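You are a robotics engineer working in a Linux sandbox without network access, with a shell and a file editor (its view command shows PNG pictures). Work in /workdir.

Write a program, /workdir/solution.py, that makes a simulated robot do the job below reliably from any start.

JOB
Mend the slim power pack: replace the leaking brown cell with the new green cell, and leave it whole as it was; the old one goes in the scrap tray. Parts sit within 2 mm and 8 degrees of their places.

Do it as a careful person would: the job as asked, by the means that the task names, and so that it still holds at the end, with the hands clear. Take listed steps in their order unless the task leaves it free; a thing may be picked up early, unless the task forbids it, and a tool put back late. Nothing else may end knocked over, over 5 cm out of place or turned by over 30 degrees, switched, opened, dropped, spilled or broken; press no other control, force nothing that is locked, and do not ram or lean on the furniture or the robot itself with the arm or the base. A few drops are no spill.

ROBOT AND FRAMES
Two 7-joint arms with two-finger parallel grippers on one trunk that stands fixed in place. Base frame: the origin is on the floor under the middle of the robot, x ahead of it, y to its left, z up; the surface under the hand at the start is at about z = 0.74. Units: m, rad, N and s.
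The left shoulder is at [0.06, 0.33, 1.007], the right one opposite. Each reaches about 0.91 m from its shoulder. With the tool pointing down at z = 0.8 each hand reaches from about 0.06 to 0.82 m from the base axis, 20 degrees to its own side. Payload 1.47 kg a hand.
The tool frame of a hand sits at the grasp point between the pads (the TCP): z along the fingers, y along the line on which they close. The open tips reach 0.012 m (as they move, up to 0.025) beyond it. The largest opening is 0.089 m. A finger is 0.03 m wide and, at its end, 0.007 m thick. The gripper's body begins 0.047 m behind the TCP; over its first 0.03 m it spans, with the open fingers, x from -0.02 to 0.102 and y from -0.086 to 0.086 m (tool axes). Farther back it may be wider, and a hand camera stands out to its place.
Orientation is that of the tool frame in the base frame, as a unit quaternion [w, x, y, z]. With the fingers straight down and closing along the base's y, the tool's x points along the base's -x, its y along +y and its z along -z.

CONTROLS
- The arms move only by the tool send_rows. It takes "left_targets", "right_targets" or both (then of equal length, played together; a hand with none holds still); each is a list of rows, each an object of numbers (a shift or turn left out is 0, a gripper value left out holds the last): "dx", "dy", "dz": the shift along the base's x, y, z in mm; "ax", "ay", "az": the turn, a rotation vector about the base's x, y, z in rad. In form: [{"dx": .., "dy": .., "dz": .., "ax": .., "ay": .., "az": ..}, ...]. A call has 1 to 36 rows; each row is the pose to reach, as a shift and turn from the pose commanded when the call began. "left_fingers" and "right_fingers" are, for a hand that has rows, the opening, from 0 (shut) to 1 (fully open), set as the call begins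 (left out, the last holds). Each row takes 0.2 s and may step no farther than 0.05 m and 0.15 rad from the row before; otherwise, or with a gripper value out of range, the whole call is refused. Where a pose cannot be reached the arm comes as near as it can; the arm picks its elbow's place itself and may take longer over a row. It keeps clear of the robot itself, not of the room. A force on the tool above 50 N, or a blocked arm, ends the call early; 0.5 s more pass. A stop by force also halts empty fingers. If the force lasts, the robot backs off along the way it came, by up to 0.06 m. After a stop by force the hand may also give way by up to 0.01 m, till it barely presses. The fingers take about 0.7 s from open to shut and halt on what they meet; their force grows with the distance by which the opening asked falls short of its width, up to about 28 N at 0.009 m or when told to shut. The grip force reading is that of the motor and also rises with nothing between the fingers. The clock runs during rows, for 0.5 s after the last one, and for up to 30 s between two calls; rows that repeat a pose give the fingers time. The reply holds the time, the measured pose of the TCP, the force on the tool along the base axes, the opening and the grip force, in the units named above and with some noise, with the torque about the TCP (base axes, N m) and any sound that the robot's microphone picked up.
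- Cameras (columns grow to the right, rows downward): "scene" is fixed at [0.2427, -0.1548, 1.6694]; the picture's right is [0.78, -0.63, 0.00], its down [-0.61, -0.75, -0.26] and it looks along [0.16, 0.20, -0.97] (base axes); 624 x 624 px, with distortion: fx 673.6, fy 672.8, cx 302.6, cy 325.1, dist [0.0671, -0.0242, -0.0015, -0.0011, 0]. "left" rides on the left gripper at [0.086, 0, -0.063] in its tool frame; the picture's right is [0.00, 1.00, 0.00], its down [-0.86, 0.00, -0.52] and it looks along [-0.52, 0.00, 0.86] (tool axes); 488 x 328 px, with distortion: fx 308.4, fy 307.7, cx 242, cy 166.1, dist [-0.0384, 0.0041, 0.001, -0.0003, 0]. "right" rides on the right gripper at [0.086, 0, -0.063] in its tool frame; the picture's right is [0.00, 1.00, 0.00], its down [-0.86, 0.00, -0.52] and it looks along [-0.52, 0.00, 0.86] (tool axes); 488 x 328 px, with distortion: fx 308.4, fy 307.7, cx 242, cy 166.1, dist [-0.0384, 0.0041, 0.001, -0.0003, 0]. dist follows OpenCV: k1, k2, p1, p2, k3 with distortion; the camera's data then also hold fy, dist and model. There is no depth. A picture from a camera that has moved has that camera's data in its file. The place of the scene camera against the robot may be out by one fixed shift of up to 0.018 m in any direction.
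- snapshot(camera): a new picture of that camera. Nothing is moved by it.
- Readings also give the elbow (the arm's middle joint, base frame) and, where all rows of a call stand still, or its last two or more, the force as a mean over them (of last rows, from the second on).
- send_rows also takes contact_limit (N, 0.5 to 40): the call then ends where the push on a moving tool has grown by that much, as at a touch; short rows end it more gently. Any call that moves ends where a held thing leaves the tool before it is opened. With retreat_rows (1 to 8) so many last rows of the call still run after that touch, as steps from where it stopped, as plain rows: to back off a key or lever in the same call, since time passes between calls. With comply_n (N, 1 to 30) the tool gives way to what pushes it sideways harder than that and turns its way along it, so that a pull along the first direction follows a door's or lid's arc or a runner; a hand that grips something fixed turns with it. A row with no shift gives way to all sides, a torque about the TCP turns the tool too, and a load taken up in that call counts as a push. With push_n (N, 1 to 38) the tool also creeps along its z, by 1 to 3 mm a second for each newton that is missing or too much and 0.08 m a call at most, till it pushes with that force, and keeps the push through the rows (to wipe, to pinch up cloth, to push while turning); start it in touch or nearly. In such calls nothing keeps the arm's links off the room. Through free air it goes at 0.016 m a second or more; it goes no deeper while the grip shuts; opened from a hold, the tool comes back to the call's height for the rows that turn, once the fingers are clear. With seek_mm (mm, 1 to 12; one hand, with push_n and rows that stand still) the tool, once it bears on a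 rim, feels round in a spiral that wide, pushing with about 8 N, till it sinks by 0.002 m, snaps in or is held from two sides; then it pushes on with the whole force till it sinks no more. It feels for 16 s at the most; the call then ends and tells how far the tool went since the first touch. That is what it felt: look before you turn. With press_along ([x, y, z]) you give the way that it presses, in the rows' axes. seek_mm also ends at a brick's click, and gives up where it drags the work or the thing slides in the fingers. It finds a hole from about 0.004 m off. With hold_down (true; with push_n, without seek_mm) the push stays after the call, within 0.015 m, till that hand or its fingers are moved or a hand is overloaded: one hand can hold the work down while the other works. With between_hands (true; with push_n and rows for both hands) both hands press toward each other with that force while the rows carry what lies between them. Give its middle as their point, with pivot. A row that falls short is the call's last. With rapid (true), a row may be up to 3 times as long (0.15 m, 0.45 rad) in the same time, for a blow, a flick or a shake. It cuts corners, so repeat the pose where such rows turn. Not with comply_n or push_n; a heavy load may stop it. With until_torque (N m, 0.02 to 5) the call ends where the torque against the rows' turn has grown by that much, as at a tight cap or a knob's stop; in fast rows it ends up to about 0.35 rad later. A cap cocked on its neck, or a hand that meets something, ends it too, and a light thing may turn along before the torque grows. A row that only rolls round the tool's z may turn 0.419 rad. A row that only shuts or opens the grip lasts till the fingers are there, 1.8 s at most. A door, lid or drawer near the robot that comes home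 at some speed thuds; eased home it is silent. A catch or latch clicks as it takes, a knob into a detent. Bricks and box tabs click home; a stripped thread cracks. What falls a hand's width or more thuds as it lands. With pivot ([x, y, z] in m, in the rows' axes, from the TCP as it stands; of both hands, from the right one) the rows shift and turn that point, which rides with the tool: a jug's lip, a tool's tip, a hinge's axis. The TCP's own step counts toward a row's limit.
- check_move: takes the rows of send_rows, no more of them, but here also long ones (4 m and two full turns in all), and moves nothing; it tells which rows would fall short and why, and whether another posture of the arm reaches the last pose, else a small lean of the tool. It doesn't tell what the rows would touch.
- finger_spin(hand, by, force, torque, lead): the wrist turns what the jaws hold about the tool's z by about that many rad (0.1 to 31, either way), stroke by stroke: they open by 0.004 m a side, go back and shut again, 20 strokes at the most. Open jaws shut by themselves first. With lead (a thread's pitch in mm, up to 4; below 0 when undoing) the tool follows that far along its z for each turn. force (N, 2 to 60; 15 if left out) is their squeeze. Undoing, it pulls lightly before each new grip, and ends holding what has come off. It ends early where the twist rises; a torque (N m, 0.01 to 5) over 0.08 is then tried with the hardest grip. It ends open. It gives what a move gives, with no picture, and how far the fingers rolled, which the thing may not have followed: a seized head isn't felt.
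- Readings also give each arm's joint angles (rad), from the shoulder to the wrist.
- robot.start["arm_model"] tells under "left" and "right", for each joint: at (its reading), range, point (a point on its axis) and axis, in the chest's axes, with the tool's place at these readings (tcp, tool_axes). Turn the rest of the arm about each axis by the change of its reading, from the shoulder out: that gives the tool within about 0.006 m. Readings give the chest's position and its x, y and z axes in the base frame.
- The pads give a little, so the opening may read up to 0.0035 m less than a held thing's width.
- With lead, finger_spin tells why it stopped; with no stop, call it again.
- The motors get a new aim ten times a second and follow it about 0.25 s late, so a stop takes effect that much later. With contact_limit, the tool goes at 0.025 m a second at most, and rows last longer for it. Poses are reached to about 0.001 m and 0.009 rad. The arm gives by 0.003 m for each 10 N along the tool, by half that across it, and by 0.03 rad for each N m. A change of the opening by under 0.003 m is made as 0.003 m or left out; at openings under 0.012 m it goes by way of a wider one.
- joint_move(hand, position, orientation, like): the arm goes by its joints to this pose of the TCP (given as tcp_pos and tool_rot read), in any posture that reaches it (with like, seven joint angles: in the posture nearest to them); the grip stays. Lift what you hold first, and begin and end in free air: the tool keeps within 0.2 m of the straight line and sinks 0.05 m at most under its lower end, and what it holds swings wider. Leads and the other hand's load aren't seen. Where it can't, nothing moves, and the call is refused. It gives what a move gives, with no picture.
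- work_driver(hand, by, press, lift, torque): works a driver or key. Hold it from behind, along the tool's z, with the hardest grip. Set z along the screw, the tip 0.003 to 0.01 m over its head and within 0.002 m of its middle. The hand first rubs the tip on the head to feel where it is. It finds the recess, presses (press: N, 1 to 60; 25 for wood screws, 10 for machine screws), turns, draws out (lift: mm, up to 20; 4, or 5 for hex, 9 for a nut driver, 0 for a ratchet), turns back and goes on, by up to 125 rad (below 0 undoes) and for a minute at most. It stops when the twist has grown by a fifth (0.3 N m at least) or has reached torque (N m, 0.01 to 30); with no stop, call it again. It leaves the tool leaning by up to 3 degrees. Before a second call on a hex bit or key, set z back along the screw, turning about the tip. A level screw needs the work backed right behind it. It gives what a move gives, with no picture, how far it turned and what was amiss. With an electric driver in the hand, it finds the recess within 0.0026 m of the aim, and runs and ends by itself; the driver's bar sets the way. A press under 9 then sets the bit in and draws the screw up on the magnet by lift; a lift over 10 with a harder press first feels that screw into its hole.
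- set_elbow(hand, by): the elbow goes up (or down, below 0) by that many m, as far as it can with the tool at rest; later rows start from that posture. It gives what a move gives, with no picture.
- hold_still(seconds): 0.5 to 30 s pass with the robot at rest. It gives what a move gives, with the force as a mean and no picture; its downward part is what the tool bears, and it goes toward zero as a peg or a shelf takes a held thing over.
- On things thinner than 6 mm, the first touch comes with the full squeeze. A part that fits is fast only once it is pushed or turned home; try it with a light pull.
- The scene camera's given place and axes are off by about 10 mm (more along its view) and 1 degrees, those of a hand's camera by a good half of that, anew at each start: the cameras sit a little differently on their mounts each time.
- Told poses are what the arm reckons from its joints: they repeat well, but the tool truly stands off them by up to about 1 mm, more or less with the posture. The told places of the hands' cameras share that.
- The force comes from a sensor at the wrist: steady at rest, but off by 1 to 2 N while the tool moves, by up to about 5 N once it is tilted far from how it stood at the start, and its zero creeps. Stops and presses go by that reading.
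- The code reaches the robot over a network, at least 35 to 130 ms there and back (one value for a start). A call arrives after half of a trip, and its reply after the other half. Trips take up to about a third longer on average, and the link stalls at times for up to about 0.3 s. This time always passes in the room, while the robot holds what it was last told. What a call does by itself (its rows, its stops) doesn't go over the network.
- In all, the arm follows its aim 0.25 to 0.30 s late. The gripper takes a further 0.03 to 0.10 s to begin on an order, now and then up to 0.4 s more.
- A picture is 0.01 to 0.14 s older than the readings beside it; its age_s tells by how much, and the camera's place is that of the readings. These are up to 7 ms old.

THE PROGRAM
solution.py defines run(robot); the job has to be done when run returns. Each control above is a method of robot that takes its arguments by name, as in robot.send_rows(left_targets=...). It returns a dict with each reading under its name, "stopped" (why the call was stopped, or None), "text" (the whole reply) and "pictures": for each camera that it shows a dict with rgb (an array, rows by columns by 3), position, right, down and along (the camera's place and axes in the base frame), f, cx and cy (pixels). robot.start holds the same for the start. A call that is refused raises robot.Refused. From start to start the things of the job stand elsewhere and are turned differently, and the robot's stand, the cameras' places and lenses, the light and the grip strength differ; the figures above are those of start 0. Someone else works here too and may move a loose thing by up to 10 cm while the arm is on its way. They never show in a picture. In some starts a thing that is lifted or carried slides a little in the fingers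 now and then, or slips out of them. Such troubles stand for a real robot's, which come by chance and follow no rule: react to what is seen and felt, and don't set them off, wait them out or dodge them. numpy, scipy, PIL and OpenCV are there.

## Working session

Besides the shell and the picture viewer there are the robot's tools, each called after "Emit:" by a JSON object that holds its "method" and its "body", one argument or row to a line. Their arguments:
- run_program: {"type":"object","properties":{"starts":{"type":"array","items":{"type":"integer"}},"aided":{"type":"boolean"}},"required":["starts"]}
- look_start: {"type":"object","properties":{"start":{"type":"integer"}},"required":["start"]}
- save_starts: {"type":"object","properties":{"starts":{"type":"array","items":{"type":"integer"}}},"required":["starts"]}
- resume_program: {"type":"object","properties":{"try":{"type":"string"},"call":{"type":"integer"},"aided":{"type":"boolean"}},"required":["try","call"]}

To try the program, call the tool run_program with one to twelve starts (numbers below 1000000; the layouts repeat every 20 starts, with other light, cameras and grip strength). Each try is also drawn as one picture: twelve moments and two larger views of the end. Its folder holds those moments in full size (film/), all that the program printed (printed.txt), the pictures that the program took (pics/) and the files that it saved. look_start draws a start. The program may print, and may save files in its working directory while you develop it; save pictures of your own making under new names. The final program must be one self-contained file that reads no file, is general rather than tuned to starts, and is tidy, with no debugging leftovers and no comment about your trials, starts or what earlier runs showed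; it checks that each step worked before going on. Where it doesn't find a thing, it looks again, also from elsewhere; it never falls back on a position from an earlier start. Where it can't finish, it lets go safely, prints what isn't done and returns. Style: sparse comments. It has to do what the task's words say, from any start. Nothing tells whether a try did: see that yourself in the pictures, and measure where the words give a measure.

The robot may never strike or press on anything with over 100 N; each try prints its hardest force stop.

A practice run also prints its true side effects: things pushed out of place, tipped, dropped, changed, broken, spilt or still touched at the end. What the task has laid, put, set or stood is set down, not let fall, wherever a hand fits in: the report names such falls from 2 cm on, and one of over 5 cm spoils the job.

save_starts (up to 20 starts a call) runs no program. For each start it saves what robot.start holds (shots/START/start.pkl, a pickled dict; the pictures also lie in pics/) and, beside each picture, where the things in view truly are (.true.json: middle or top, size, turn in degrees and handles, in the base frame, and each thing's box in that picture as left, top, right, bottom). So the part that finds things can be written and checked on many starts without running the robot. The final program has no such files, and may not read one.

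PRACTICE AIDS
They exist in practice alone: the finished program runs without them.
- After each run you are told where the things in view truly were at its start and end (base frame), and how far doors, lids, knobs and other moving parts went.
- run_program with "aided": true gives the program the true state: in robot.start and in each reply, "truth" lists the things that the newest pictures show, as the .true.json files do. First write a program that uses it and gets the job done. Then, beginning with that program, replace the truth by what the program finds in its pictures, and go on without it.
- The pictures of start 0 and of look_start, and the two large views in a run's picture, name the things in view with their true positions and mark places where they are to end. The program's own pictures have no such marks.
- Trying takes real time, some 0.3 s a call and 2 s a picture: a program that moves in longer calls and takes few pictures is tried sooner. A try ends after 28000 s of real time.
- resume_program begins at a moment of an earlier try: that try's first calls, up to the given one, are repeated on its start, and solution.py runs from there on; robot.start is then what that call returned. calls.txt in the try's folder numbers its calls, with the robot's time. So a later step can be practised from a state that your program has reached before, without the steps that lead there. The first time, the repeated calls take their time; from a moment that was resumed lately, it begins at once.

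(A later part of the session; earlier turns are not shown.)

Emit:
{"method": "run_program", "body": {
  "starts": [1,2,5,7,8,18],
  "aided": true
}}

```text
start 1: the program ran to its end; ended at 298 s after 227 calls; force stops 0; side effects: none; picture: runs/019_start1/film.png
truly, at the start (base frame, m): slim power pack middle [0.523, -0.052, 0.753], turned -70.0 degrees; green cell middle [0.454, 0.053, 0.748], turned 158.0 degrees; cell cover middle [0.517, -0.036, 0.757], turned -70.0 degrees; w scrap top [0.475, -0.24, 0.744], turned -90.0 degrees; cell rest middle [0.475, 0.2, 0.75], turned -90.0 degrees; scrap tray middle [0.475, -0.24, 0.755], turned -90.0 degrees; black charging insert middle [0.425, 0.455, 0.756], turned -107.0 degrees; leaflet middle [0.733, -0.064, 0.873], turned -102.0 degrees; brass thumb nut middle [0.535, 0.468, 0.755], turned 90.0 degrees; nut board middle [0.535, 0.495, 0.747], turned -90.0 degrees; ink refill middle [0.455, -0.55, 0.797], turned -90.0 degrees
truly, at the end (base frame, m): slim power pack middle [0.53, -0.055, 0.753], turned -71.0 degrees; cell cover middle [0.525, -0.038, 0.757], turned -71.0 degrees; leaking brown cell middle [0.478, -0.24, 0.752], turned -90.0 degrees; w scrap top [0.475, -0.24, 0.744], turned -90.0 degrees; leaflet middle [0.733, -0.064, 0.873], turned -102.0 degrees; scrap tray middle [0.475, -0.24, 0.755], turned -90.0 degrees; cell rest middle [0.475, 0.2, 0.75], turned -90.0 degrees; ink refill middle [0.455, -0.55, 0.797], turned -90.0 degrees; refill board middle [0.455, -0.58, 0.757], turned -90.0 degrees; refill spring middle [0.455, -0.61, 0.754], turned -90.0 degrees
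The pack is mended and the old cell is in the scrap tray.

start 2: the program ran to its end; ended at 335 s after 268 calls; force stops 0; side effects: none; picture: runs/019_start2/film.png
truly, at the start (base frame, m): slim power pack middle [0.552, -0.049, 0.753], turned -56.0 degrees; green cell middle [0.556, -0.163, 0.748], turned 97.0 degrees; cell cover middle [0.542, -0.034, 0.757], turned -56.0 degrees; w scrap top [0.575, -0.29, 0.744], turned -90.0 degrees; cell rest middle [0.575, 0.15, 0.75], turned -90.0 degrees; leaflet middle [0.788, -0.079, 0.873], turned -99.0 degrees; scrap tray middle [0.575, -0.29, 0.755], turned -90.0 degrees
truly, at the end (base frame, m): slim power pack middle [0.559, -0.05, 0.753], turned -56.0 degrees; cell cover middle [0.549, -0.036, 0.757], turned -56.0 degrees; leaking brown cell middle [0.578, -0.29, 0.752], turned -91.0 degrees; w scrap top [0.575, -0.29, 0.744], turned -90.0 degrees; cell rest middle [0.575, 0.15, 0.75], turned -90.0 degrees; leaflet middle [0.788, -0.079, 0.873], turned -99.0 degrees; scrap tray middle [0.575, -0.29, 0.755], turned -90.0 degrees
The pack is mended and the old cell is in the scrap tray.

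start 5: the program ran to its end; ended at 304 s after 234 calls; force stops 0; side effects: none; picture: runs/019_start5/film.png
truly, at the start (base frame, m): slim power pack middle [0.594, -0.083, 0.753], turned -62.0 degrees; green cell middle [0.478, 0.274, 0.748], turned 180.0 degrees; cell cover middle [0.586, -0.068, 0.757], turned -62.0 degrees; w scrap top [0.461, 0.065, 0.744], turned -25.0 degrees; scrap tray middle [0.461, 0.065, 0.755], turned -25.0 degrees; cell rest middle [0.525, 0.2, 0.75], turned -90.0 degrees; leaflet middle [0.804, -0.048, 0.873], turned -84.0 degrees
truly, at the end (base frame, m): slim power pack middle [0.599, -0.083, 0.753], turned -62.0 degrees; cell cover middle [0.591, -0.068, 0.757], turned -62.0 degrees; leaking brown cell middle [0.462, 0.067, 0.752], turned -25.0 degrees; w scrap top [0.461, 0.065, 0.744], turned -25.0 degrees; leaflet middle [0.804, -0.048, 0.873], turned -84.0 degrees; scrap tray middle [0.461, 0.065, 0.755], turned -25.0 degrees; cell rest middle [0.525, 0.2, 0.75], turned -90.0 degrees
The pack is mended and the old cell is in the scrap tray.

start 7: the program ran to its end; ended at 301 s after 229 calls; force stops 0; side effects: none; picture: runs/019_start7/film.png
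truly, at the start (base frame, m): slim power pack middle [0.51, 0.17, 0.753], turned -97.0 degrees; green cell middle [0.482, 0.308, 0.748], turned -102.0 degrees; cell cover middle [0.512, 0.187, 0.757], turned -97.0 degrees; w scrap top [0.361, 0.011, 0.744], turned -63.0 degrees; leaflet middle [0.689, -0.008, 0.873], turned -86.0 degrees; scrap tray middle [0.361, 0.011, 0.755], turned -63.0 degrees; brass thumb nut middle [0.485, 0.568, 0.755], turned 90.0 degrees; cell rest middle [0.425, 0.3, 0.75], turned -90.0 degrees; nut board middle [0.485, 0.595, 0.747], turned -90.0 degrees; brass thumb nut middle [0.485, 0.622, 0.755], turned 90.0 degrees
truly, at the end (base frame, m): slim power pack middle [0.514, 0.17, 0.753], turned -98.0 degrees; cell cover middle [0.517, 0.187, 0.757], turned -98.0 degrees; leaking brown cell middle [0.364, 0.012, 0.752], turned -62.0 degrees; w scrap top [0.361, 0.011, 0.744], turned -63.0 degrees; cell rest middle [0.425, 0.3, 0.75], turned -90.0 degrees; leaflet middle [0.689, -0.008, 0.873], turned -86.0 degrees; scrap tray middle [0.361, 0.011, 0.755], turned -63.0 degrees; ink refill middle [0.405, -0.45, 0.797], turned -90.0 degrees; refill board middle [0.405, -0.48, 0.757], turned -90.0 degrees; brass thumb nut middle [0.485, 0.568, 0.755], turned 90.0 degrees; black charging insert middle [0.375, 0.555, 0.756], turned -107.0 degrees; nut board middle [0.485, 0.595, 0.747], turned -90.0 degrees
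The pack is mended and the old cell is in the scrap tray.

start 8: the program ran to its end; ended at 266 s after 229 calls; force stops 0; side effects: none; picture: runs/019_start8/film.png
truly, at the start (base frame, m): slim power pack middle [0.328, 0.067, 0.753], turned -69.0 degrees; green cell middle [0.392, 0.204, 0.754], turned -88.0 degrees; cell cover middle [0.322, 0.083, 0.757], turned -69.0 degrees; w scrap top [0.425, -0.19, 0.744], turned -90.0 degrees; cell rest middle [0.379, 0.266, 0.75], turned -71.0 degrees; black charging insert middle [0.375, 0.505, 0.756], turned -107.0 degrees; brass thumb nut middle [0.485, 0.518, 0.755], turned 90.0 degrees; leaflet middle [0.627, 0.136, 0.873], turned -78.0 degrees; nut board middle [0.485, 0.545, 0.747], turned -90.0 degrees; brass thumb nut middle [0.485, 0.572, 0.755], turned 90.0 degrees; red mains insert middle [0.375, 0.59, 0.756], turned -102.0 degrees; scrap tray middle [0.425, -0.19, 0.755], turned -90.0 degrees
truly, at the end (base frame, m): slim power pack middle [0.329, 0.066, 0.753], turned -69.0 degrees; cell clamp middle [0.387, -0.03, 0.746], turned 111.0 degrees; green cell middle [0.335, 0.085, 0.752], turned -69.0 degrees; green cell middle [0.312, 0.076, 0.752], turned -69.0 degrees; cell cover middle [0.422, 0.102, 0.75], turned -69.0 degrees; leaking brown cell middle [0.423, -0.19, 0.752], turned -89.0 degrees; w scrap top [0.425, -0.19, 0.744], turned -90.0 degrees; scrap tray middle [0.425, -0.19, 0.755], turned -90.0 degrees; ink refill middle [0.405, -0.5, 0.797], turned -90.0 degrees; leaflet middle [0.627, 0.136, 0.873], turned -78.0 degrees; refill spring middle [0.405, -0.56, 0.754], turned -90.0 degrees; cell rest middle [0.379, 0.266, 0.75], turned -71.0 degrees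; refill board middle [0.405, -0.53, 0.757], turned -90.0 degrees
TROUBLE the left hand was stopped on its way  105.2
TROUBLE the place is out of the left hand's reach  235.9
TROUBLE the place is out of the left hand's reach  237.5
TROUBLE the place is out of the left hand's reach  239.0
TROUBLE the place is out of the left hand's reach  240.6
TROUBLE the place is out of the left hand's reach  242.2
TROUBLE the place is out of the left hand's reach  243.8
TROUBLE the place is out of the left hand's reach  245.5
TROUBLE the place is out of the left hand's reach  247.1
Stopped because the place is out of the left hand's reach. Not done: put the clamp back; put the cover back.

start 18: the program ran to its end; ended at 420 s after 303 calls; force stops 0; side effects: none; picture: runs/019_start18/film.png
truly, at the start (base frame, m): slim power pack middle [0.404, 0.108, 0.753], turned -68.0 degrees; green cell middle [0.246, 0.162, 0.748], turned -61.0 degrees; cell cover middle [0.397, 0.124, 0.757], turned -68.0 degrees; w scrap top [0.476, -0.036, 0.744], turned 89.0 degrees; leaflet middle [0.714, -0.053, 0.873], turned -90.0 degrees; scrap tray middle [0.476, -0.036, 0.755], turned 89.0 degrees; brass thumb nut middle [0.485, 0.518, 0.755], turned 90.0 degrees; brass thumb nut middle [0.485, 0.572, 0.755], turned 90.0 degrees; nut board middle [0.485, 0.545, 0.747], turned -90.0 degrees; cell rest middle [0.292, 0.161, 0.75], turned -85.0 degrees
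truly, at the end (base frame, m): slim power pack middle [0.405, 0.106, 0.753], turned -68.0 degrees; cell cover middle [0.399, 0.122, 0.757], turned -68.0 degrees; leaking brown cell middle [0.473, -0.036, 0.752], turned -92.0 degrees; w scrap top [0.476, -0.036, 0.744], turned 89.0 degrees; cell rest middle [0.293, 0.161, 0.75], turned -85.0 degrees; scrap tray middle [0.476, -0.036, 0.755], turned 89.0 degrees; ink refill middle [0.405, -0.5, 0.797], turned -90.0 degrees; refill spring middle [0.405, -0.56, 0.754], turned -90.0 degrees; refill board middle [0.405, -0.53, 0.757], turned -90.0 degrees; leaflet middle [0.714, -0.053, 0.873], turned -90.0 degrees; black charging insert middle [0.375, 0.505, 0.756], turned -107.0 degrees; brass thumb nut middle [0.485, 0.518, 0.755], turned 90.0 degrees
TROUBLE the pack was not found  247.9
The pack is mended and the old cell is in the scrap tray.
```

```bash
cd /workdir && cat runs/019_start8/log.txt | cut -c1-230 | head -190
```

```text
== find the things
#0 survey t 15.2 gap 88.8
#1 survey t 17.8 gap 88.8
#2 survey t 20.4 gap 88.8
#3 survey t 23.0 gap 88.8
calib [-6.3 0.2 13.3 15.5 -1.1 11.4 0.0 0.0 0.0 0.0] miss x100 43.4 52 0
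leaflet [529.5 119.9] 11.0 71.1
search new cell 90.4 err [4.7, -4.7, -13.6, 2.6] tilt 13
search tray 100.0 err [1.1, -1.4, 0.0, 179.9] tilt 0
== measure the pack
#4 cal t 35.5 gap 88.8
  pack [-0.3 1.2 -0.0] 6 err [0.5, -0.8, 0.5, -0.1] tilt 0
#5 cal t 37.9 gap 88.8
  pack [0.0 0.0 -0.0] 6 err [0.5, -0.8, 0.5, -0.1] tilt 0
#6 cal t 40.7 gap 88.8
  pack [-0.1 -0.0 0.2] 6 err [0.4, -0.8, 0.5, 0.1] tilt 0
#7 cal t 42.9 gap 88.8
  pack [0.3 0.4 -0.2] 6 err [0.8, -0.4, 0.5, -0.1] tilt 0
#8 cal t 44.9 gap 88.8
  pack [-0.3 -0.0 0.0] 6 err [0.5, -0.4, 0.5, -0.1] tilt 0
calib [-5.8 0.2 13.3 14.8 -4.8 12.4 0.0 -0.1 -0.4 -0.5] miss x100 37.2 52 5
== take the cover off
#9 before holder t 49.0 gap 65.9
  pack [-0.1 -0.0 -0.1] 6 err [0.4, -0.5, 0.1, -0.2] tilt 0
#10 holder above t 55.4 gap 65.9
  pack [-0.0 -0.1 0.1] 6 err [0.4, -0.6, 0.1, -0.1] tilt 0
holder gap 54.0 [-0.6 0.0 2.9]
#11 over cover t 63.8 gap 65.9
  pack [-0.1 0.4 -0.1] 6 err [0.3, -0.3, 0.1, -0.2] tilt 0
  fit cover [0.4 -0.1 -0.1 0.0 -0.1 0.1] share 100.0 True err [0.8, -0.4, -0.5, -0.1] tilt 0
short -0.1
grip cover 54.0 [0.2 0.2 0.1] 24.3
   heard: pop
#12 lifted t 75.4 gap 54.0
  held cover [-0.0 -0.1 -0.3 0.0 0.3 0.0] 61.2 wide [-0.0 -0.1 -0.7 -0.0 -0.3 0.0] 61.2 err [-0.2, -0.4, -0.7, -0.4] tilt 0
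spot [0.0 100.0 20.0]
#13 aside t 78.0 gap 54.0
  held cover [-0.0 -0.1 -0.3 0.0 0.2 0.0] 64.2 wide [-0.0 -0.1 -0.9 -0.0 -0.8 0.1] 64.2 err [-0.4, -0.3, -1.0, -0.4] tilt 0
 stop left touch's [0.0 0.0 -0.2]
set down cover -0.3
== take the clamp out
#14 over clamp t 89.9 gap 52.4
  pack [-0.2 -0.6 -0.1] 6 err [0.1, -0.8, 0.1, -0.3] tilt 0
  fit clamp [0.1 -0.1 0.0 0.0 -0.0 -0.0] share 100.0 True err [-0.2, -0.7, -1.1, -0.3] tilt 0
short 0.3
grip clamp 40.0 [0.2 -0.1 -0.1] 24.8
#15 lifted t 101.7 gap 40.0
  held clamp [0.3 -0.0 -0.1 -0.0 0.4 -0.8] 95.9 wide [0.3 -0.1 -0.6 -0.0 4.0 -0.9] 93.7 err [-0.8, -0.3, -1.0, -0.0] tilt 1
spot [-120.0 0.0 11.3]
 stop left the arm was blocked (arm near the robot's body); the commanded pose is now the measured one [0.3 -0.6 0.0]
TROUBLE the left hand was stopped on its way [('slim power pack', [0.328, 0.067, 0.753], -69.0, 0), ('cell clamp', [0.322, 0.081, 0.782], -70.0, 1), ('green cell', [0.334, 0.086, 0.752], -69.0, 0), ('green cell', [0.392, 0.204, 0.
#16 lifted t 106.4 gap 40.0
  held clamp [0.3 -0.1 -0.1 -0.0 0.3 -0.6] 90.7 wide [0.3 -0.1 -0.5 -0.0 3.0 -0.7] 91.8 err [-0.0, -0.6, -0.4, -0.4] tilt 1
spot [-120.0 20.0 11.3]
#17 aside t 108.9 gap 40.0
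  held clamp [0.3 -0.1 -0.3 -0.0 0.2 -0.7] 92.8 wide [0.1 -0.2 -1.1 -0.1 2.6 -0.7] 92.8 err [0.3, -0.3, -1.5, -0.5] tilt 1
 stop left touch's [0.0 0.3 1.0]
set down clamp -0.5
== tell the cells apart
#18 cells t 120.7 gap 50.0
  pack [1.0 -0.0 -0.0] 6 err [0.2, -0.5, -0.9, -0.3] tilt 0
green [-5.6 53.1]
== put the old cell in the scrap tray
#19 over old cell t 123.9 gap 28.0
  pack [-0.2 0.0 0.2] 6 err [-0.0, -0.5, -0.9, -0.1] tilt 0
  fit old cell [0.2 -0.1 -0.1 -0.0 0.0 0.3] share 74.5 True err [0.4, -0.2, -0.5, 0.2] tilt 0
 stop left touch's [0.1 0.0 1.2]
short 2.2
grip old cell 16.0 [0.0 0.4 0.7] 24.9
   heard: pop
#20 lifted t 135.8 gap 16.0
  held old cell [0.5 -0.3 -0.0 -0.0 -0.0 0.7] 54.9 wide [1.5 -0.2 -2.4 -0.0 -5.9 0.6] 58.0 err [0.5, -0.7, -0.9, 0.5] tilt 0
#21 tray t 147.5 gap 16.0
  held old cell [0.8 -0.7 0.0 -0.0 0.0 -0.5] 32.4 wide [-0.6 -0.4 -3.3 0.0 8.8 0.5] 32.9 err [0.3, -1.6, -1.6, -0.5] tilt 0
  tray [0.5 -0.4 -0.1] 100.0 err [0.6, -1.0, -1.1, 179.9] tilt 0
 stop left touch's [0.2 0.1 0.2]
set down old cell -0.6
#22 in tray t 160.3 gap 88.8
  tray [-0.1 -0.2 0.1] 100.0 err [0.7, -0.8, -1.6, 179.9] tilt 0
  brown 498
== fit the new cell
#23 aside new cell t 163.9 gap 88.8
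#24 above new cell t 165.7 gap 46.1
  pinpoint new cell share 97.1 z 4.8 tilt [0.0 5.4] err [0.4, -0.2, -1.6, -0.4] tilt 13
  off seat 150.9 0.8 20.0
short 0.2
grip new cell 16.0 [0.1 0.1 -0.1] 24.9
#25 lifted t 177.9 gap 16.0
  held new cell [0.1 -0.1 -0.1 -0.0 0.1 0.4] 59.1 wide [-0.1 -0.3 -1.7 0.0 1.3 0.5] 59.1 err [0.7, -0.2, -1.4, -0.0] tilt 13
#26 line up new cell t 180.7 gap 16.0
  pack [-0.1 0.0 -0.1] 6 err [-0.1, -0.5, 0.1, -0.2] tilt 0
  held new cell [-0.2 -0.0 -0.0 -0.0 0.1 0.1] 62.5 wide [-0.8 -0.0 0.1 0.0 2.9 0.0] 59.3 err [-0.1, 0.1, -1.9, -0.7] tilt 9
#27 line up new cell t 182.8 gap 16.0
  pack [0.1 -0.1 0.0] 6 err [-0.1, -0.5, 0.1, -0.2] tilt 0
  held new cell [-0.2 -0.0 -0.0 -0.0 0.1 0.3] 59.1 wide [-0.5 -0.0 0.6 0.0 2.2 0.2] 59.1 err [0.3, 0.1, -1.5, -0.1] tilt 9
 stop left touch's [-0.3 -0.1 -1.0]
set down new cell 6.0
#28 aside new cell t 194.5 gap 88.8
#29 above new cell t 196.2 gap 46.3
  pack [-0.2 -0.0 -0.2] 6 err [0.6, -0.9, 0.1, -0.4] tilt 0
  pinpoint new cell share 92.6 z 10.2 tilt [-0.0 4.3] err [0.1, -0.9, -1.2, 0.4] tilt 9
  off seat 0.6 6.2 4.3
   heard: snap
 stop left touch's [0.5 0.3 2.4]
pressed [0.9 -0.8 0.6 -0.0 0.2 -0.1] ['heard: snap']
#30 aside new cell t 209.7 gap 88.8
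#31 above new cell t 211.4 gap 45.6
  pack [1.4 0.4 0.0] 6 err [0.7, -1.1, 0.1, -0.3] tilt 0
  pinpoint new cell share 96.9 z 4.1 tilt [0.0 -0.6] err [-0.0, -1.2, -0.3, -0.6] tilt 7
  off seat 0.4 0.1 0.7
== put the clamp back
no route [0, 0, 0, 0, 0] left hand would fall short: row 2, 3 (row 2: the arm would meet the robot's body; short by 0.053 m and 0.0 rad; another posture of
no route [0, 0, 0, 0, 0, 0, 0] left hand would fall short: row 3, 4, 5, 6 (row 3: the arm would meet the robot's body; short by 0.123 m and 0.0 rad; another post
#32 aside clamp t 219.5 gap 88.8
#33 above clamp t 221.2 gap 70.0
  pinpoint clamp share 100.0 z 0.5 tilt [-1.3 -0.3] err [0.7, -0.5, -0.4, -0.3] tilt 0
  off seat 106.3 -12.5 0.1
short 0.4
grip clamp 40.0 [0.5 0.4 0.2] 24.7
#34 lifted t 235.9 gap 40.0
  held clamp [-0.7 0.2 0.1 -0.0 -0.5 0.1] 78.9 wide [-0.6 0.2 -0.9 -0.0 -5.8 0.1] 82.1 err [1.4, 0.3, -1.5, -0.1] tilt 0
no route [0, 0, 0, 0] left hand would fall short: row 2, 3, 4, 5, 6, 7, 8 (row 2: joint 3, 5 at its end (1 is at the shoulder); short by 0.011 m and 0.2
no route [0, 0, 0, 0, 0, 0] left hand would fall short: row 3, 4, 5, 6, 7, 8, 9, 10 (row 3: joint 3, 5 at its end (1 is at the shoulder); short by 0.018 m and
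TROUBLE the place is out of the left hand's reach [('slim power pack', [0.329, 0.066, 0.753], -69.0, 0), ('cell clamp', [0.303, 0.187, 0.783], -69.0, 0), ('green cell', [0.312, 0.076, 0.752], -69.0, 7), ('cell cover', [0.422, 0.10
#35 lifted t 237.5 gap 40.0
  held clamp [0.7 -0.2 0.1 0.0 0.5 0.1] 81.2 wide [0.6 -0.2 -1.0 0.0 6.5 0.0] 83.2 err [1.5, 0.2, -1.7, 179.9] tilt 0
no route [0, 0, 0, 0] left hand would fall short: row 2, 3, 4, 5, 6, 7, 8 (row 2: joint 3, 5 at its end (1 is at the shoulder); short by 0.011 m and 0.2
no route [0, 0, 0, 0, 0, 0] left hand would fall short: row 3, 4, 5, 6, 7, 8, 9, 10 (row 3: joint 3, 5 at its end (1 is at the shoulder); short by 0.018 m and
TROUBLE the place is out of the left hand's reach [('slim power pack', [0.329, 0.066, 0.753], -69.0, 0), ('cell clamp', [0.303, 0.187, 0.783], -69.0, 0), ('green cell', [0.312, 0.076, 0.752], -69.0, 7), ('cell cover', [0.422, 0.10
#36 lifted t 239.0 gap 40.0
  held clamp [0.6 -0.2 0.0 0.0 0.5 0.1] 81.2 wide [0.5 -0.2 -1.1 0.0 6.1 0.0] 84.2 err [1.5, 0.2, -1.7, 179.9] tilt 0
no route [0, 0, 0, 0] left hand would fall short: row 2, 3, 4, 5, 6, 7, 8 (row 2: joint 3, 5 at its end (1 is at the shoulder); short by 0.011 m and 0.2
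no route [0, 0, 0, 0, 0, 0] left hand would fall short: row 3, 4, 5, 6, 7, 8, 9, 10 (row 3: joint 3, 5 at its end (1 is at the shoulder); short by 0.018 m and
TROUBLE the place is out of the left hand's reach [('slim power pack', [0.329, 0.066, 0.753], -69.0, 0), ('cell clamp', [0.303, 0.187, 0.783], -69.0, 0), ('green cell', [0.312, 0.076, 0.752], -69.0, 7), ('cell cover', [0.422, 0.10
#37 lifted t 240.6 gap 40.0
  held clamp [0.6 -0.2 0.0 0.0 0.6 0.1] 82.3 wide [0.5 -0.2 -1.1 0.0 6.3 0.0] 84.2 err [1.5, 0.2, -1.7, 179.9] tilt 0
no route [0, 0, 0, 0] left hand would fall short: row 2, 3, 4, 5, 6, 7, 8 (row 2: joint 3, 5 at its end (1 is at the shoulder); short by 0.011 m and 0.2
no route [0, 0, 0, 0, 0, 0] left hand would fall short: row 3, 4, 5, 6, 7, 8, 9, 10 (row 3: joint 3, 5 at its end (1 is at the shoulder); short by 0.018 m and
TROUBLE the place is out of the left hand's reach [('slim power pack', [0.329, 0.066, 0.753], -69.0, 0), ('cell clamp', [0.303, 0.187, 0.783], -69.0, 0), ('green cell', [0.312, 0.076, 0.752], -69.0, 7), ('cell cover', [0.422, 0.10
#38 lifted t 242.2 gap 40.0
  held clamp [0.6 -0.2 0.0 0.0 0.5 0.1] 81.2 wide [0.6 -0.2 -0.9 0.0 5.9 0.0] 83.2 err [1.5, 0.2, -1.7, 179.9] tilt 0
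no route [0, 0, 0, 0] left hand would fall short: row 2, 3, 4, 5, 6, 7, 8 (row 2: joint 3, 5 at its end (1 is at the shoulder); short by 0.011 m and 0.2
no route [0, 0, 0, 0, 0, 0] left hand would fall short: row 3, 4, 5, 6, 7, 8, 9, 10 (row 3: joint 3, 5 at its end (1 is at the shoulder); short by 0.018 m and
TROUBLE the place is out of the left hand's reach [('slim power pack', [0.329, 0.066, 0.753], -69.0, 0), ('cell clamp', [0.303, 0.187, 0.783], -69.0, 0), ('green cell', [0.312, 0.076, 0.752], -69.0, 7), ('cell cover', [0.422, 0.10
#39 lifted t 243.8 gap 40.0
  held clamp [0.7 -0.2 0.1 0.0 0.5 0.1] 78.9 wide [0.5 -0.2 -1.1 0.0 6.6 0.0] 83.2 err [1.5, 0.2, -1.7, 179.9] tilt 0
no route [0, 0, 0, 0] left hand would fall short: row 2, 3, 4, 5, 6, 7, 8 (row 2: joint 3, 5 at its end (1 is at the shoulder); short by 0.011 m and 0.2
no route [0, 0, 0, 0, 0, 0] left hand would fall short: row 3, 4, 5, 6, 7, 8, 9, 10 (row 3: joint 3, 5 at its end (1 is at the shoulder); short by 0.018 m and
TROUBLE the place is out of the left hand's reach [('slim power pack', [0.329, 0.066, 0.753], -69.0, 0), ('cell clamp', [0.303, 0.187, 0.783], -69.0, 0), ('green cell', [0.312, 0.076, 0.752], -69.0, 7), ('cell cover', [0.422, 0.10
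#40 lifted t 245.5 gap 40.0
  held clamp [0.7 -0.2 0.1 0.0 0.5 0.1] 80.2 wide [0.6 -0.2 -0.9 0.0 6.0 0.0] 83.2 err [1.5, 0.2, -1.7, 179.9] tilt 0
no route [0, 0, 0, 0] left hand would fall short: row 2, 3, 4, 5, 6, 7, 8 (row 2: joint 3, 5 at its end (1 is at the shoulder); short by 0.011 m and 0.2
no route [0, 0, 0, 0, 0, 0] left hand would fall short: row 3, 4, 5, 6, 7, 8, 9, 10 (row 3: joint 3, 5 at its end (1 is at the shoulder); short by 0.018 m and
TROUBLE the place is out of the left hand's reach [('slim power pack', [0.329, 0.066, 0.753], -69.0, 0), ('cell clamp', [0.303, 0.187, 0.783], -69.0, 0), ('green cell', [0.312, 0.076, 0.752], -69.0, 7), ('cell cover', [0.422, 0.10
#41 lifted t 247.1 gap 40.0
  held clamp [0.7 -0.2 0.1 0.0 0.6 0.1] 81.1 wide [0.6 -0.2 -1.0 0.0 6.6 -0.0] 82.1 err [1.5, 0.2, -1.6, 179.9] tilt 0
no route [0, 0, 0, 0] left hand would fall short: row 2, 3, 4, 5, 6, 7, 8 (row 2: joint 3, 5 at its end (1 is at the shoulder); short by 0.011 m and 0.2
no route [0, 0, 0, 0, 0, 0] left hand would fall short: row 3, 4, 5, 6, 7, 8, 9, 10 (row 3: joint 3, 5 at its end (1 is at the shoulder); short by 0.018 m and
TROUBLE the place is out of the left hand's reach [('slim power pack', [0.329, 0.066, 0.753], -69.0, 0), ('cell clamp', [0.303, 0.187, 0.783], -69.0, 0), ('green cell', [0.312, 0.076, 0.752], -69.0, 7), ('cell cover', [0.422, 0.10
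no route [0, 0, 0, 0] left hand would fall short: row 2, 3, 4, 5, 6, 7, 8 (row 2: joint 3, 5 at its end (1 is at the shoulder); short by 0.005 m and 0.2
no route [0, 0, 0, 0, 0, 0] left hand would fall short: row 3, 4, 5, 6, 7, 8, 9, 10 (row 3: joint 3, 5 at its end (1 is at the shoulder); short by 0.012 m and
no route [0, 0, 0, 0] left hand would fall short: row 2, 3, 4, 5, 6, 7, 8 (row 2: joint 3, 5 at its end (1 is at the shoulder); short by 0.009 m and 0.2
no route [0, 0, 0, 0, 0, 0] left hand would fall short: row 3, 4, 5, 6, 7, 8, 9, 10 (row 3: joint 3, 5 at its end (1 is at the shoulder); short by 0.019 m and
no route [0, 0, 0, 0] left hand would fall short: row 2, 3, 4, 5, 6, 7, 8 (row 2: joint 3, 5 at its end (1 is at the shoulder); short by 0.01 m and 0.17
no route [0, 0, 0, 0, 0, 0] left hand would fall short: row 3, 4, 5, 6, 7, 8, 9, 10 (row 3: joint 3, 5 at its end (1 is at the shoulder); short by 0.031 m and
no route [0, 0, 0, 0] left hand would fall short: row 2, 3, 4, 5, 6, 7, 8 (row 2: joint 3, 5 at its end (1 is at the shoulder); short by 0.007 m and 0.1
no route [0, 0, 0, 0, 0, 0] left hand would fall short: row 3, 4, 5, 6, 7, 8, 9, 10 (row 3: joint 3, 5 at its end (1 is at the shoulder); short by 0.034 m and
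no route [0, 0, 0, 0] left hand would fall short: row 2, 3, 4, 5, 6, 7, 8 (row 2: joint 3, 5 at its end (1 is at the shoulder); short by 0.022 m and 0.2
no route [0, 0, 0, 0, 0, 0] left hand would fall short: row 3, 4, 5, 6, 7, 8, 9, 10 (row 3: joint 3, 5 at its end (1 is at the shoulder); short by 0.037 m and
no route [0, 0, 0, 0] left hand would fall short: row 2, 3, 4, 5, 6, 7, 8 (row 2: joint 3, 5 at its end (1 is at the shoulder); short by 0.024 m and 0.3
spot [110.0 20.0 11.3]
no route [0, 0, 0, 0] left hand would fall short: row 2, 3, 4, 5, 6, 7, 8 (row 2: joint 3, 5 at its end (1 is at the shoulder); short by 0.024 m and 0.3
#42 aside t 255.5 gap 40.0
  held clamp [0.6 -0.1 -0.1 0.0 0.5 0.2] 91.6 wide [0.5 -0.2 -0.8 0.0 4.4 0.1] 91.6 err [-0.1, 1.4, -1.3, 179.8] tilt 1
 stop left touch's [0.0 0.0 0.1]
set down clamp -0.2
```

```bash
cd /workdir && cat runs/019_start18/log.txt | cut -c1-230 | sed -n '/fit the new/,$p' | head -130
```

```text
== fit the new cell
no route [0, 0, 0, 0, 0] left hand would fall short: row 3, 4, 5, 6 (row 3: the arm would meet the robot's body; short by 0.09 m and 0.157 rad; another pos
no route [0, 0, 0, 0, 0, 0, 0] left hand would fall short: row 4, 5, 6, 7, 8 (row 4: the arm would meet the robot's body; short by 0.161 m and 0.279 rad; another
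#22 aside new cell t 185.3 gap 88.5
#23 above new cell t 187.2 gap 45.9
  pinpoint new cell share 98.7 z -1.1 tilt [0.0 -1.3] err [-0.5, 0.2, -1.2, 0.6] tilt 0
  off seat 147.1 -4.3 8.0
short -0.6
grip new cell 15.9 [0.1 0.1 0.4] 27.8
#24 lifted t 200.0 gap 15.9
  held new cell [0.0 0.6 -0.4 0.0 0.4 0.1] 72.4 wide [0.3 0.6 -1.4 -0.0 -0.7 0.2] 73.5 err [-0.4, 0.2, -0.6, -0.2] tilt 1
spot [-210.0 -60.0 8.0]
#25 aside t 203.1 gap 15.9
  held new cell [-0.0 0.5 -0.4 0.0 0.4 -0.1] 63.3 wide [0.5 0.5 -1.8 0.0 -1.4 -0.0] 62.2 err [-0.8, -0.3, -0.4, -0.1] tilt 1
 stop left touch's [-0.3 -0.1 0.6]
set down new cell -0.6
no route [0, -1, 0, 0, 0] left hand would fall short: row 3, 4, 5, 6, 7, 8, 9 (row 3: the arm would meet the robot's body; short by 0.005 m and 0.349 rad; a
no route [0, 0, -1, 0, 0, 0, 0] left hand would fall short: row 3, 4, 5, 6, 7, 8, 9, 10, 11 (row 3: joint 1, 2 at its end (1 is at the shoulder); short by 0.004 m
#26 aside new cell t 216.2 gap 88.8
#27 above new cell t 218.0 gap 45.9
  pinpoint new cell share 99.6 z -0.4 tilt [0.0 0.8] err [-0.5, 0.3, -0.5, -0.1] tilt 29
short 0.3
grip new cell 15.9 [-0.3 0.1 0.3] 28.1
#28 lifted t 231.1 gap 15.9
  held new cell [0.2 0.0 -0.4 -0.0 0.3 0.1] 65.0 wide [0.6 -0.0 -1.7 -0.0 -1.3 0.0] 64.3 err [0.2, 0.1, -1.3, -0.0] tilt 29
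#29 line up new cell t 234.4 gap 15.9
#30 round t 236.8 gap 15.9
#31 round t 239.4 gap 15.9
#32 round t 242.3 gap 15.9
#33 round t 244.9 gap 15.9
#34 round t 247.9 gap 15.9
TROUBLE the pack was not found [('slim power pack', [0.404, 0.108, 0.753], -68.0, 0), ('green cell', [0.41, 0.128, 0.752], -68.0, 0), ('green cell', [0.54, 0.063, 0.786], -68.0, 29), ('cell cover', [0.49, 0.164, 0.75], -69.0, 0), 
#35 lifted t 249.3 gap 15.9
  held new cell [0.2 0.1 -0.4 0.0 0.4 0.3] 66.0 wide [0.8 0.1 -2.0 -0.0 -1.8 0.5] 66.7 err [-0.3, 0.2, -1.0, -0.1] tilt 29
spot [-60.0 180.0 8.0]
#36 aside t 252.8 gap 15.9
  held new cell [0.3 0.0 -0.4 -0.0 0.4 0.1] 68.0 wide [0.7 -0.1 -1.9 -0.0 -1.4 0.2] 68.7 err [-0.3, -0.5, -1.4, -0.3] tilt 29
set down new cell -1.0
#37 aside new cell t 270.5 gap 88.8
#38 above new cell t 272.3 gap 45.9
  pinpoint new cell share 94.7 z -0.5 tilt [-0.0 0.9] err [-0.4, 0.5, -0.6, -0.2] tilt 39
short -0.5
grip new cell 15.9 [0.2 0.1 0.0] 28.1
#39 lifted t 285.1 gap 15.9
  held new cell [-0.4 -0.2 -0.0 0.0 0.0 1.0] 52.9 wide [0.2 -0.0 -1.2 -0.0 0.1 0.8] 55.7 err [-0.3, 0.0, -0.1, 0.7] tilt 40
#40 line up new cell t 288.5 gap 15.9
  pack [-0.2 0.0 -0.0] 6 err [-0.1, -0.0, 0.4, -0.3] tilt 0
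  held new cell [0.3 -0.1 0.1 -0.0 0.0 0.8] 52.2 wide [-0.3 0.9 0.8 0.0 0.2 -1.2] 42.6 err [-0.2, -0.2, -0.6, 0.7] tilt 40
#41 line up new cell t 290.8 gap 15.9
  pack [-0.1 -0.4 -0.1] 6 err [-0.2, -0.5, 0.4, -0.4] tilt 0
  held new cell [0.2 0.1 0.0 0.0 -0.0 0.6] 48.0 wide [0.0 0.8 1.9 0.0 -0.3 -1.1] 52.9 err [-0.1, -0.2, 0.2, 0.4] tilt 40
 stop left touch's [0.1 0.1 -1.0]
set down new cell 5.7
#42 aside new cell t 302.5 gap 88.8
#43 above new cell t 304.3 gap 45.9
  pack [-0.3 0.4 0.1] 6 err [-0.5, -0.1, 0.4, -0.3] tilt 0
  pinpoint new cell share 100.0 z 10.0 tilt [-0.0 -2.6] err [0.3, -0.1, -0.1, 0.0] tilt 40
  off seat 0.5 6.0 2.7
   heard: snap
 stop left touch's [1.2 -0.6 1.8]
pressed [1.3 -0.8 0.5 0.2 0.1 -0.1] ['heard: snap']
 miss left [-1.4 0.6 0.8 -0.1 -0.1 0.0]
#44 aside new cell t 318.3 gap 88.8
#45 above new cell t 320.2 gap 45.9
  pack [1.2 -0.5 0.1] 6 err [-0.2, -0.2, 0.4, -0.2] tilt 0
  pinpoint new cell share 98.2 z 4.4 tilt [-0.0 -1.3] err [-0.1, 0.3, 0.3, 0.1] tilt 37
  off seat 0.6 0.4 1.5
== put the clamp back
no route [0, 0, 0, 0, 0] left hand would fall short: row 2 (row 2: the arm would meet the robot's body; short by 0.009 m and 0.0 rad; another posture of th
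no route [0, 0, 0, 0, 0, 0, 0] left hand would fall short: row 3, 4, 5 (row 3: the arm would meet the robot's body; short by 0.126 m and 0.0 rad; another posture
#46 aside clamp t 328.7 gap 88.8
#47 above clamp t 330.6 gap 69.6
  pinpoint clamp share 100.0 z 0.6 tilt [0.5 0.2] err [0.1, 0.6, 0.1, -0.1] tilt 0
  off seat 104.7 -12.4 0.0
short -0.5
grip clamp 39.9 [-0.3 0.3 0.4] 27.5
#48 lifted t 343.1 gap 39.9
  held clamp [0.3 -0.1 -0.2 0.1 -0.1 -0.4] 87.7 wide [0.8 -0.1 -2.3 0.0 -2.0 -0.2] 91.5 err [-0.2, 0.6, 0.1, -0.6] tilt 1
#49 line up clamp t 350.1 gap 39.9
  pack [0.0 0.5 0.0] 6 err [-0.2, 0.2, 0.4, -0.1] tilt 0
  held clamp [-0.3 -0.0 0.0 -0.0 0.4 -0.1] 83.0 wide [-0.5 -0.0 -0.9 -0.0 1.9 -0.0] 82.1 err [0.4, -0.1, -0.2, -179.6] tilt 0
#50 line up clamp t 352.1 gap 39.9
  pack [0.0 -0.2 -0.1] 6 err [-0.2, 0.1, 0.4, -0.2] tilt 0
  held clamp [-0.3 -0.0 0.0 -0.0 0.3 -0.0] 84.0 wide [-0.3 -0.0 -0.2 -0.0 1.0 0.0] 81.1 err [-0.0, 0.0, -0.0, -179.7] tilt 0
 stop left touch's [0.2 -0.1 0.1]
set down clamp 0.5
#51 aside clamp t 363.4 gap 88.8
#52 above clamp t 365.3 gap 69.9
  pack [-0.5 0.2 0.1] 6 err [0.3, -0.1, 0.4, -0.2] tilt 0
  pinpoint clamp share 100.0 z 12.3 tilt [0.6 0.7] err [-0.0, -0.0, -0.2, 179.7] tilt 1
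  off seat 0.1 -0.4 0.9
== put the cover back
#53 aside cover t 368.7 gap 88.8
#54 above cover t 370.5 gap 84.0
  pinpoint cover share 94.7 z -0.6 tilt [0.3 -0.7] err [0.2, -0.6, -0.7, 0.3] tilt 0
  off seat 100.2 -7.3 0.4
short 0.6
grip cover 54.0 [0.3 0.0 -0.1] 27.8
#55 lifted t 383.0 gap 54.0
  held cover [-0.1 0.2 -0.2 -0.0 0.1 0.2] 72.2 wide [-0.1 0.2 -0.8 -0.0 -0.8 0.2] 71.2 err [0.1, 0.1, -0.9, -0.4] tilt 0
#56 line up cover t 385.7 gap 54.0
  pack [-0.1 -0.1 0.0] 6 err [0.2, -0.2, 0.4, -0.1] tilt 0
  held cover [-0.0 0.1 -0.2 -0.0 0.1 0.2] 66.7 wide [-0.0 0.2 -0.6 -0.0 -0.6 0.2] 65.8 err [-0.3, -0.1, -0.7, -0.4] tilt 0
#57 line up cover t 387.5 gap 54.0
  pack [0.0 0.1 -0.2] 6 err [0.2, -0.1, 0.4, -0.3] tilt 0
  held cover [0.1 0.1 -0.2 -0.0 0.1 0.4] 64.4 wide [0.1 0.1 -0.6 -0.0 -0.6 0.3] 63.0 err [0.4, -0.0, -0.3, -0.3] tilt 0
 stop left touch's [0.1 0.2 0.9]
set down cover 0.7
#58 aside cover t 399.9 gap 88.8
#59 above cover t 401.8 gap 84.0
  pack [0.2 0.0 -0.0] 6 err [-0.5, 0.3, 0.4, -0.3] tilt 0
  pinpoint cover share 94.1 z 8.2 tilt [1.2 0.4] err [0.2, -0.1, 0.1, -0.3] tilt 0
  off seat 0.6 1.2 1.2
   heard: snap
 stop left touch's [0.9 0.9 2.3]
pressed [1.3 -1.2 0.1 0.2 -0.1 -0.3] ['heard: snap']
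 miss left [-1.7 1.3 0.7 -0.1 -0.1 0.2]
#60 aside cover t 415.1 gap 88.8
#61 above cover t 417.0 gap 83.7
  pack [1.9 0.6 -0.0] 6 err [0.1, 0.3, 0.4, -0.4] tilt 0
  pinpoint cover share 95.0 z 7.0 tilt [1.3 0.7] err [0.7, -0.2, -0.2, -0.3] tilt 0
  off seat 0.6 -0.0 1.4
```

```bash
cd /workdir && cat dev/show.py; python dev/show.py 019_start18 3 1 0,0,488,328 28 29 30 31 32 40; cat dev/kin.py | head -80
```

```text
# show.py run cols scale crop idx[:part] ...   draws shots with the model overlay
import sys,pickle
exec(open('/workdir/dev/p1.py').read())
from PIL import Image, ImageDraw
run,cols,sc,crop=sys.argv[1],int(sys.argv[2]),float(sys.argv[3]),tuple(map(int,sys.argv[4].split(',')))
items=[(run,a) if '/' not in a else a.split('/') for a in sys.argv[5:]]
w,h=int((crop[2]-crop[0])*sc),int((crop[3]-crop[1])*sc)
W=Image.new('RGB',(min(cols,len(items))*w,((len(items)-1)//cols+1)*h));C={}
for k,(r,a) in enumerate(items):
    if r not in C: C[r]=pickle.load(open(f'/workdir/runs/{r}/data.pkl','rb'))
    d=C[r][int(a)];s=Shot(d['pic'],d['tool'],d['gap'],d['lens'])
    im=Image.fromarray((255*(s.image/2.2).clip(0,1)**0.65).astype('uint8')).crop(crop).resize((w,h),Image.BICUBIC)
    ImageDraw.Draw(im).text((3,3),f"{r} #{a} {d['tag']}",fill=(255,255,0))
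    W.paste(im,((k%cols)*w,(k//cols)*h))
W.save('/tmp/m.png')
import numpy as np, pickle, json
from scipy.spatial.transform import Rotation as Rot
from scipy.optimize import least_squares
D=np.pi/180
def Rz(a): return Rot.from_rotvec([0,0,a]).as_matrix()
def Ry(a): return Rot.from_rotvec([0,a,0]).as_matrix()
def Rx(a): return Rot.from_rotvec([a,0,0]).as_matrix()
DOWN=np.diag([-1.,1,-1])
M=pickle.load(open('/workdir/shots/0/start.pkl','rb'))['arm_model']
def fk(h,q):
    m=M[h];R=np.eye(3);t=np.zeros(3);pts=[]
    for a,p,ax,qq in zip(m['at'],m['point'],m['axis'],q):
        p=np.array(p);ax=np.array(ax);ax=ax/np.linalg.norm(ax);pts.append(R@p+t+[0,0,1.007])
        r=Rot.from_rotvec(ax*(qq-a)).as_matrix(); t=t+R@(p-r@p);R=R@r
    return R@m['tcp']+t+[0,0,1.007],R@np.array(m['tool_axes']).T,np.array(pts)
def ik(h,p,R,q3=0):
    sh=np.array([0.06,0.33 if h=='left' else -0.33]); w=p-R[:,2]*0.247; az=np.arctan2(*(w[:2]-sh)[::-1])
    sg=-1 if h=='left' else 1
    best=None
    for q7 in(0,2,-2):
      for q6 in (1.0,-0.5):
        def res(q):
            a,b,_=fk(h,q); return np.r_[(a-p)*10,(b-R).ravel(),(q[2]-q3)*.3,q[4]*0.001]
        s=least_squares(res,[sg*az,0.2,q3,2,0,q6,q7],max_nfev=40)
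        s.x[6]=(s.x[6]+np.pi)%(2*np.pi)-np.pi
        c=s.cost+0.001*abs(s.x[4])
        if best is None or c<best[0]: best=(c,s.x,s.cost)
      if best[2]<1e-4 and abs(best[1][4])<1.5: break
    return best[1],best[2]
def truth(s):
    T={}
    for c in ['scene','left','right']:
        for t in json.load(open(f'/workdir/shots/{s}/pics/000_{c}.true.json'))['things']: T[t['name']]=t
    return T
if __name__=='__main__':
    np.set_printoptions(precision=2,suppress=True,linewidth=200)
    for s in range(20):
        t=truth(s)['slim power pack'];P=np.r_[t['centre'][:2],0];yw=t['yaw']*D
        R=Rz(yw+np.pi)@Ry(30*D)@DOWN;p=P+Rz(yw)@[-0.0205,0,0.752]-R@[-0.0138,0,0.0248]
        q,c=ik('left',p,R);o=f'{s:2d} {t["yaw"]:5.0f} L {q[[1,3,4,5,6]]} d={np.linalg.norm(fk("left",q)[2][5]-[.06,.33,1.007]):.2f} {c>1e-4:d}'
        for side in(1,-1):
            R=Rz(yw)@Ry(40*D)@Rz(side*np.pi/2)@DOWN;p=P+Rz(yw)@[0.048,0,0.772]-R@[0,0,0.025]
            q,c=ik('right',p,R);o+=f' | R {q[[4,5,6]]} d={np.linalg.norm(fk("right",q)[2][5]-[.06,-.33,1.007]):.2f} {c>1e-4:d}'
        print(o)
```

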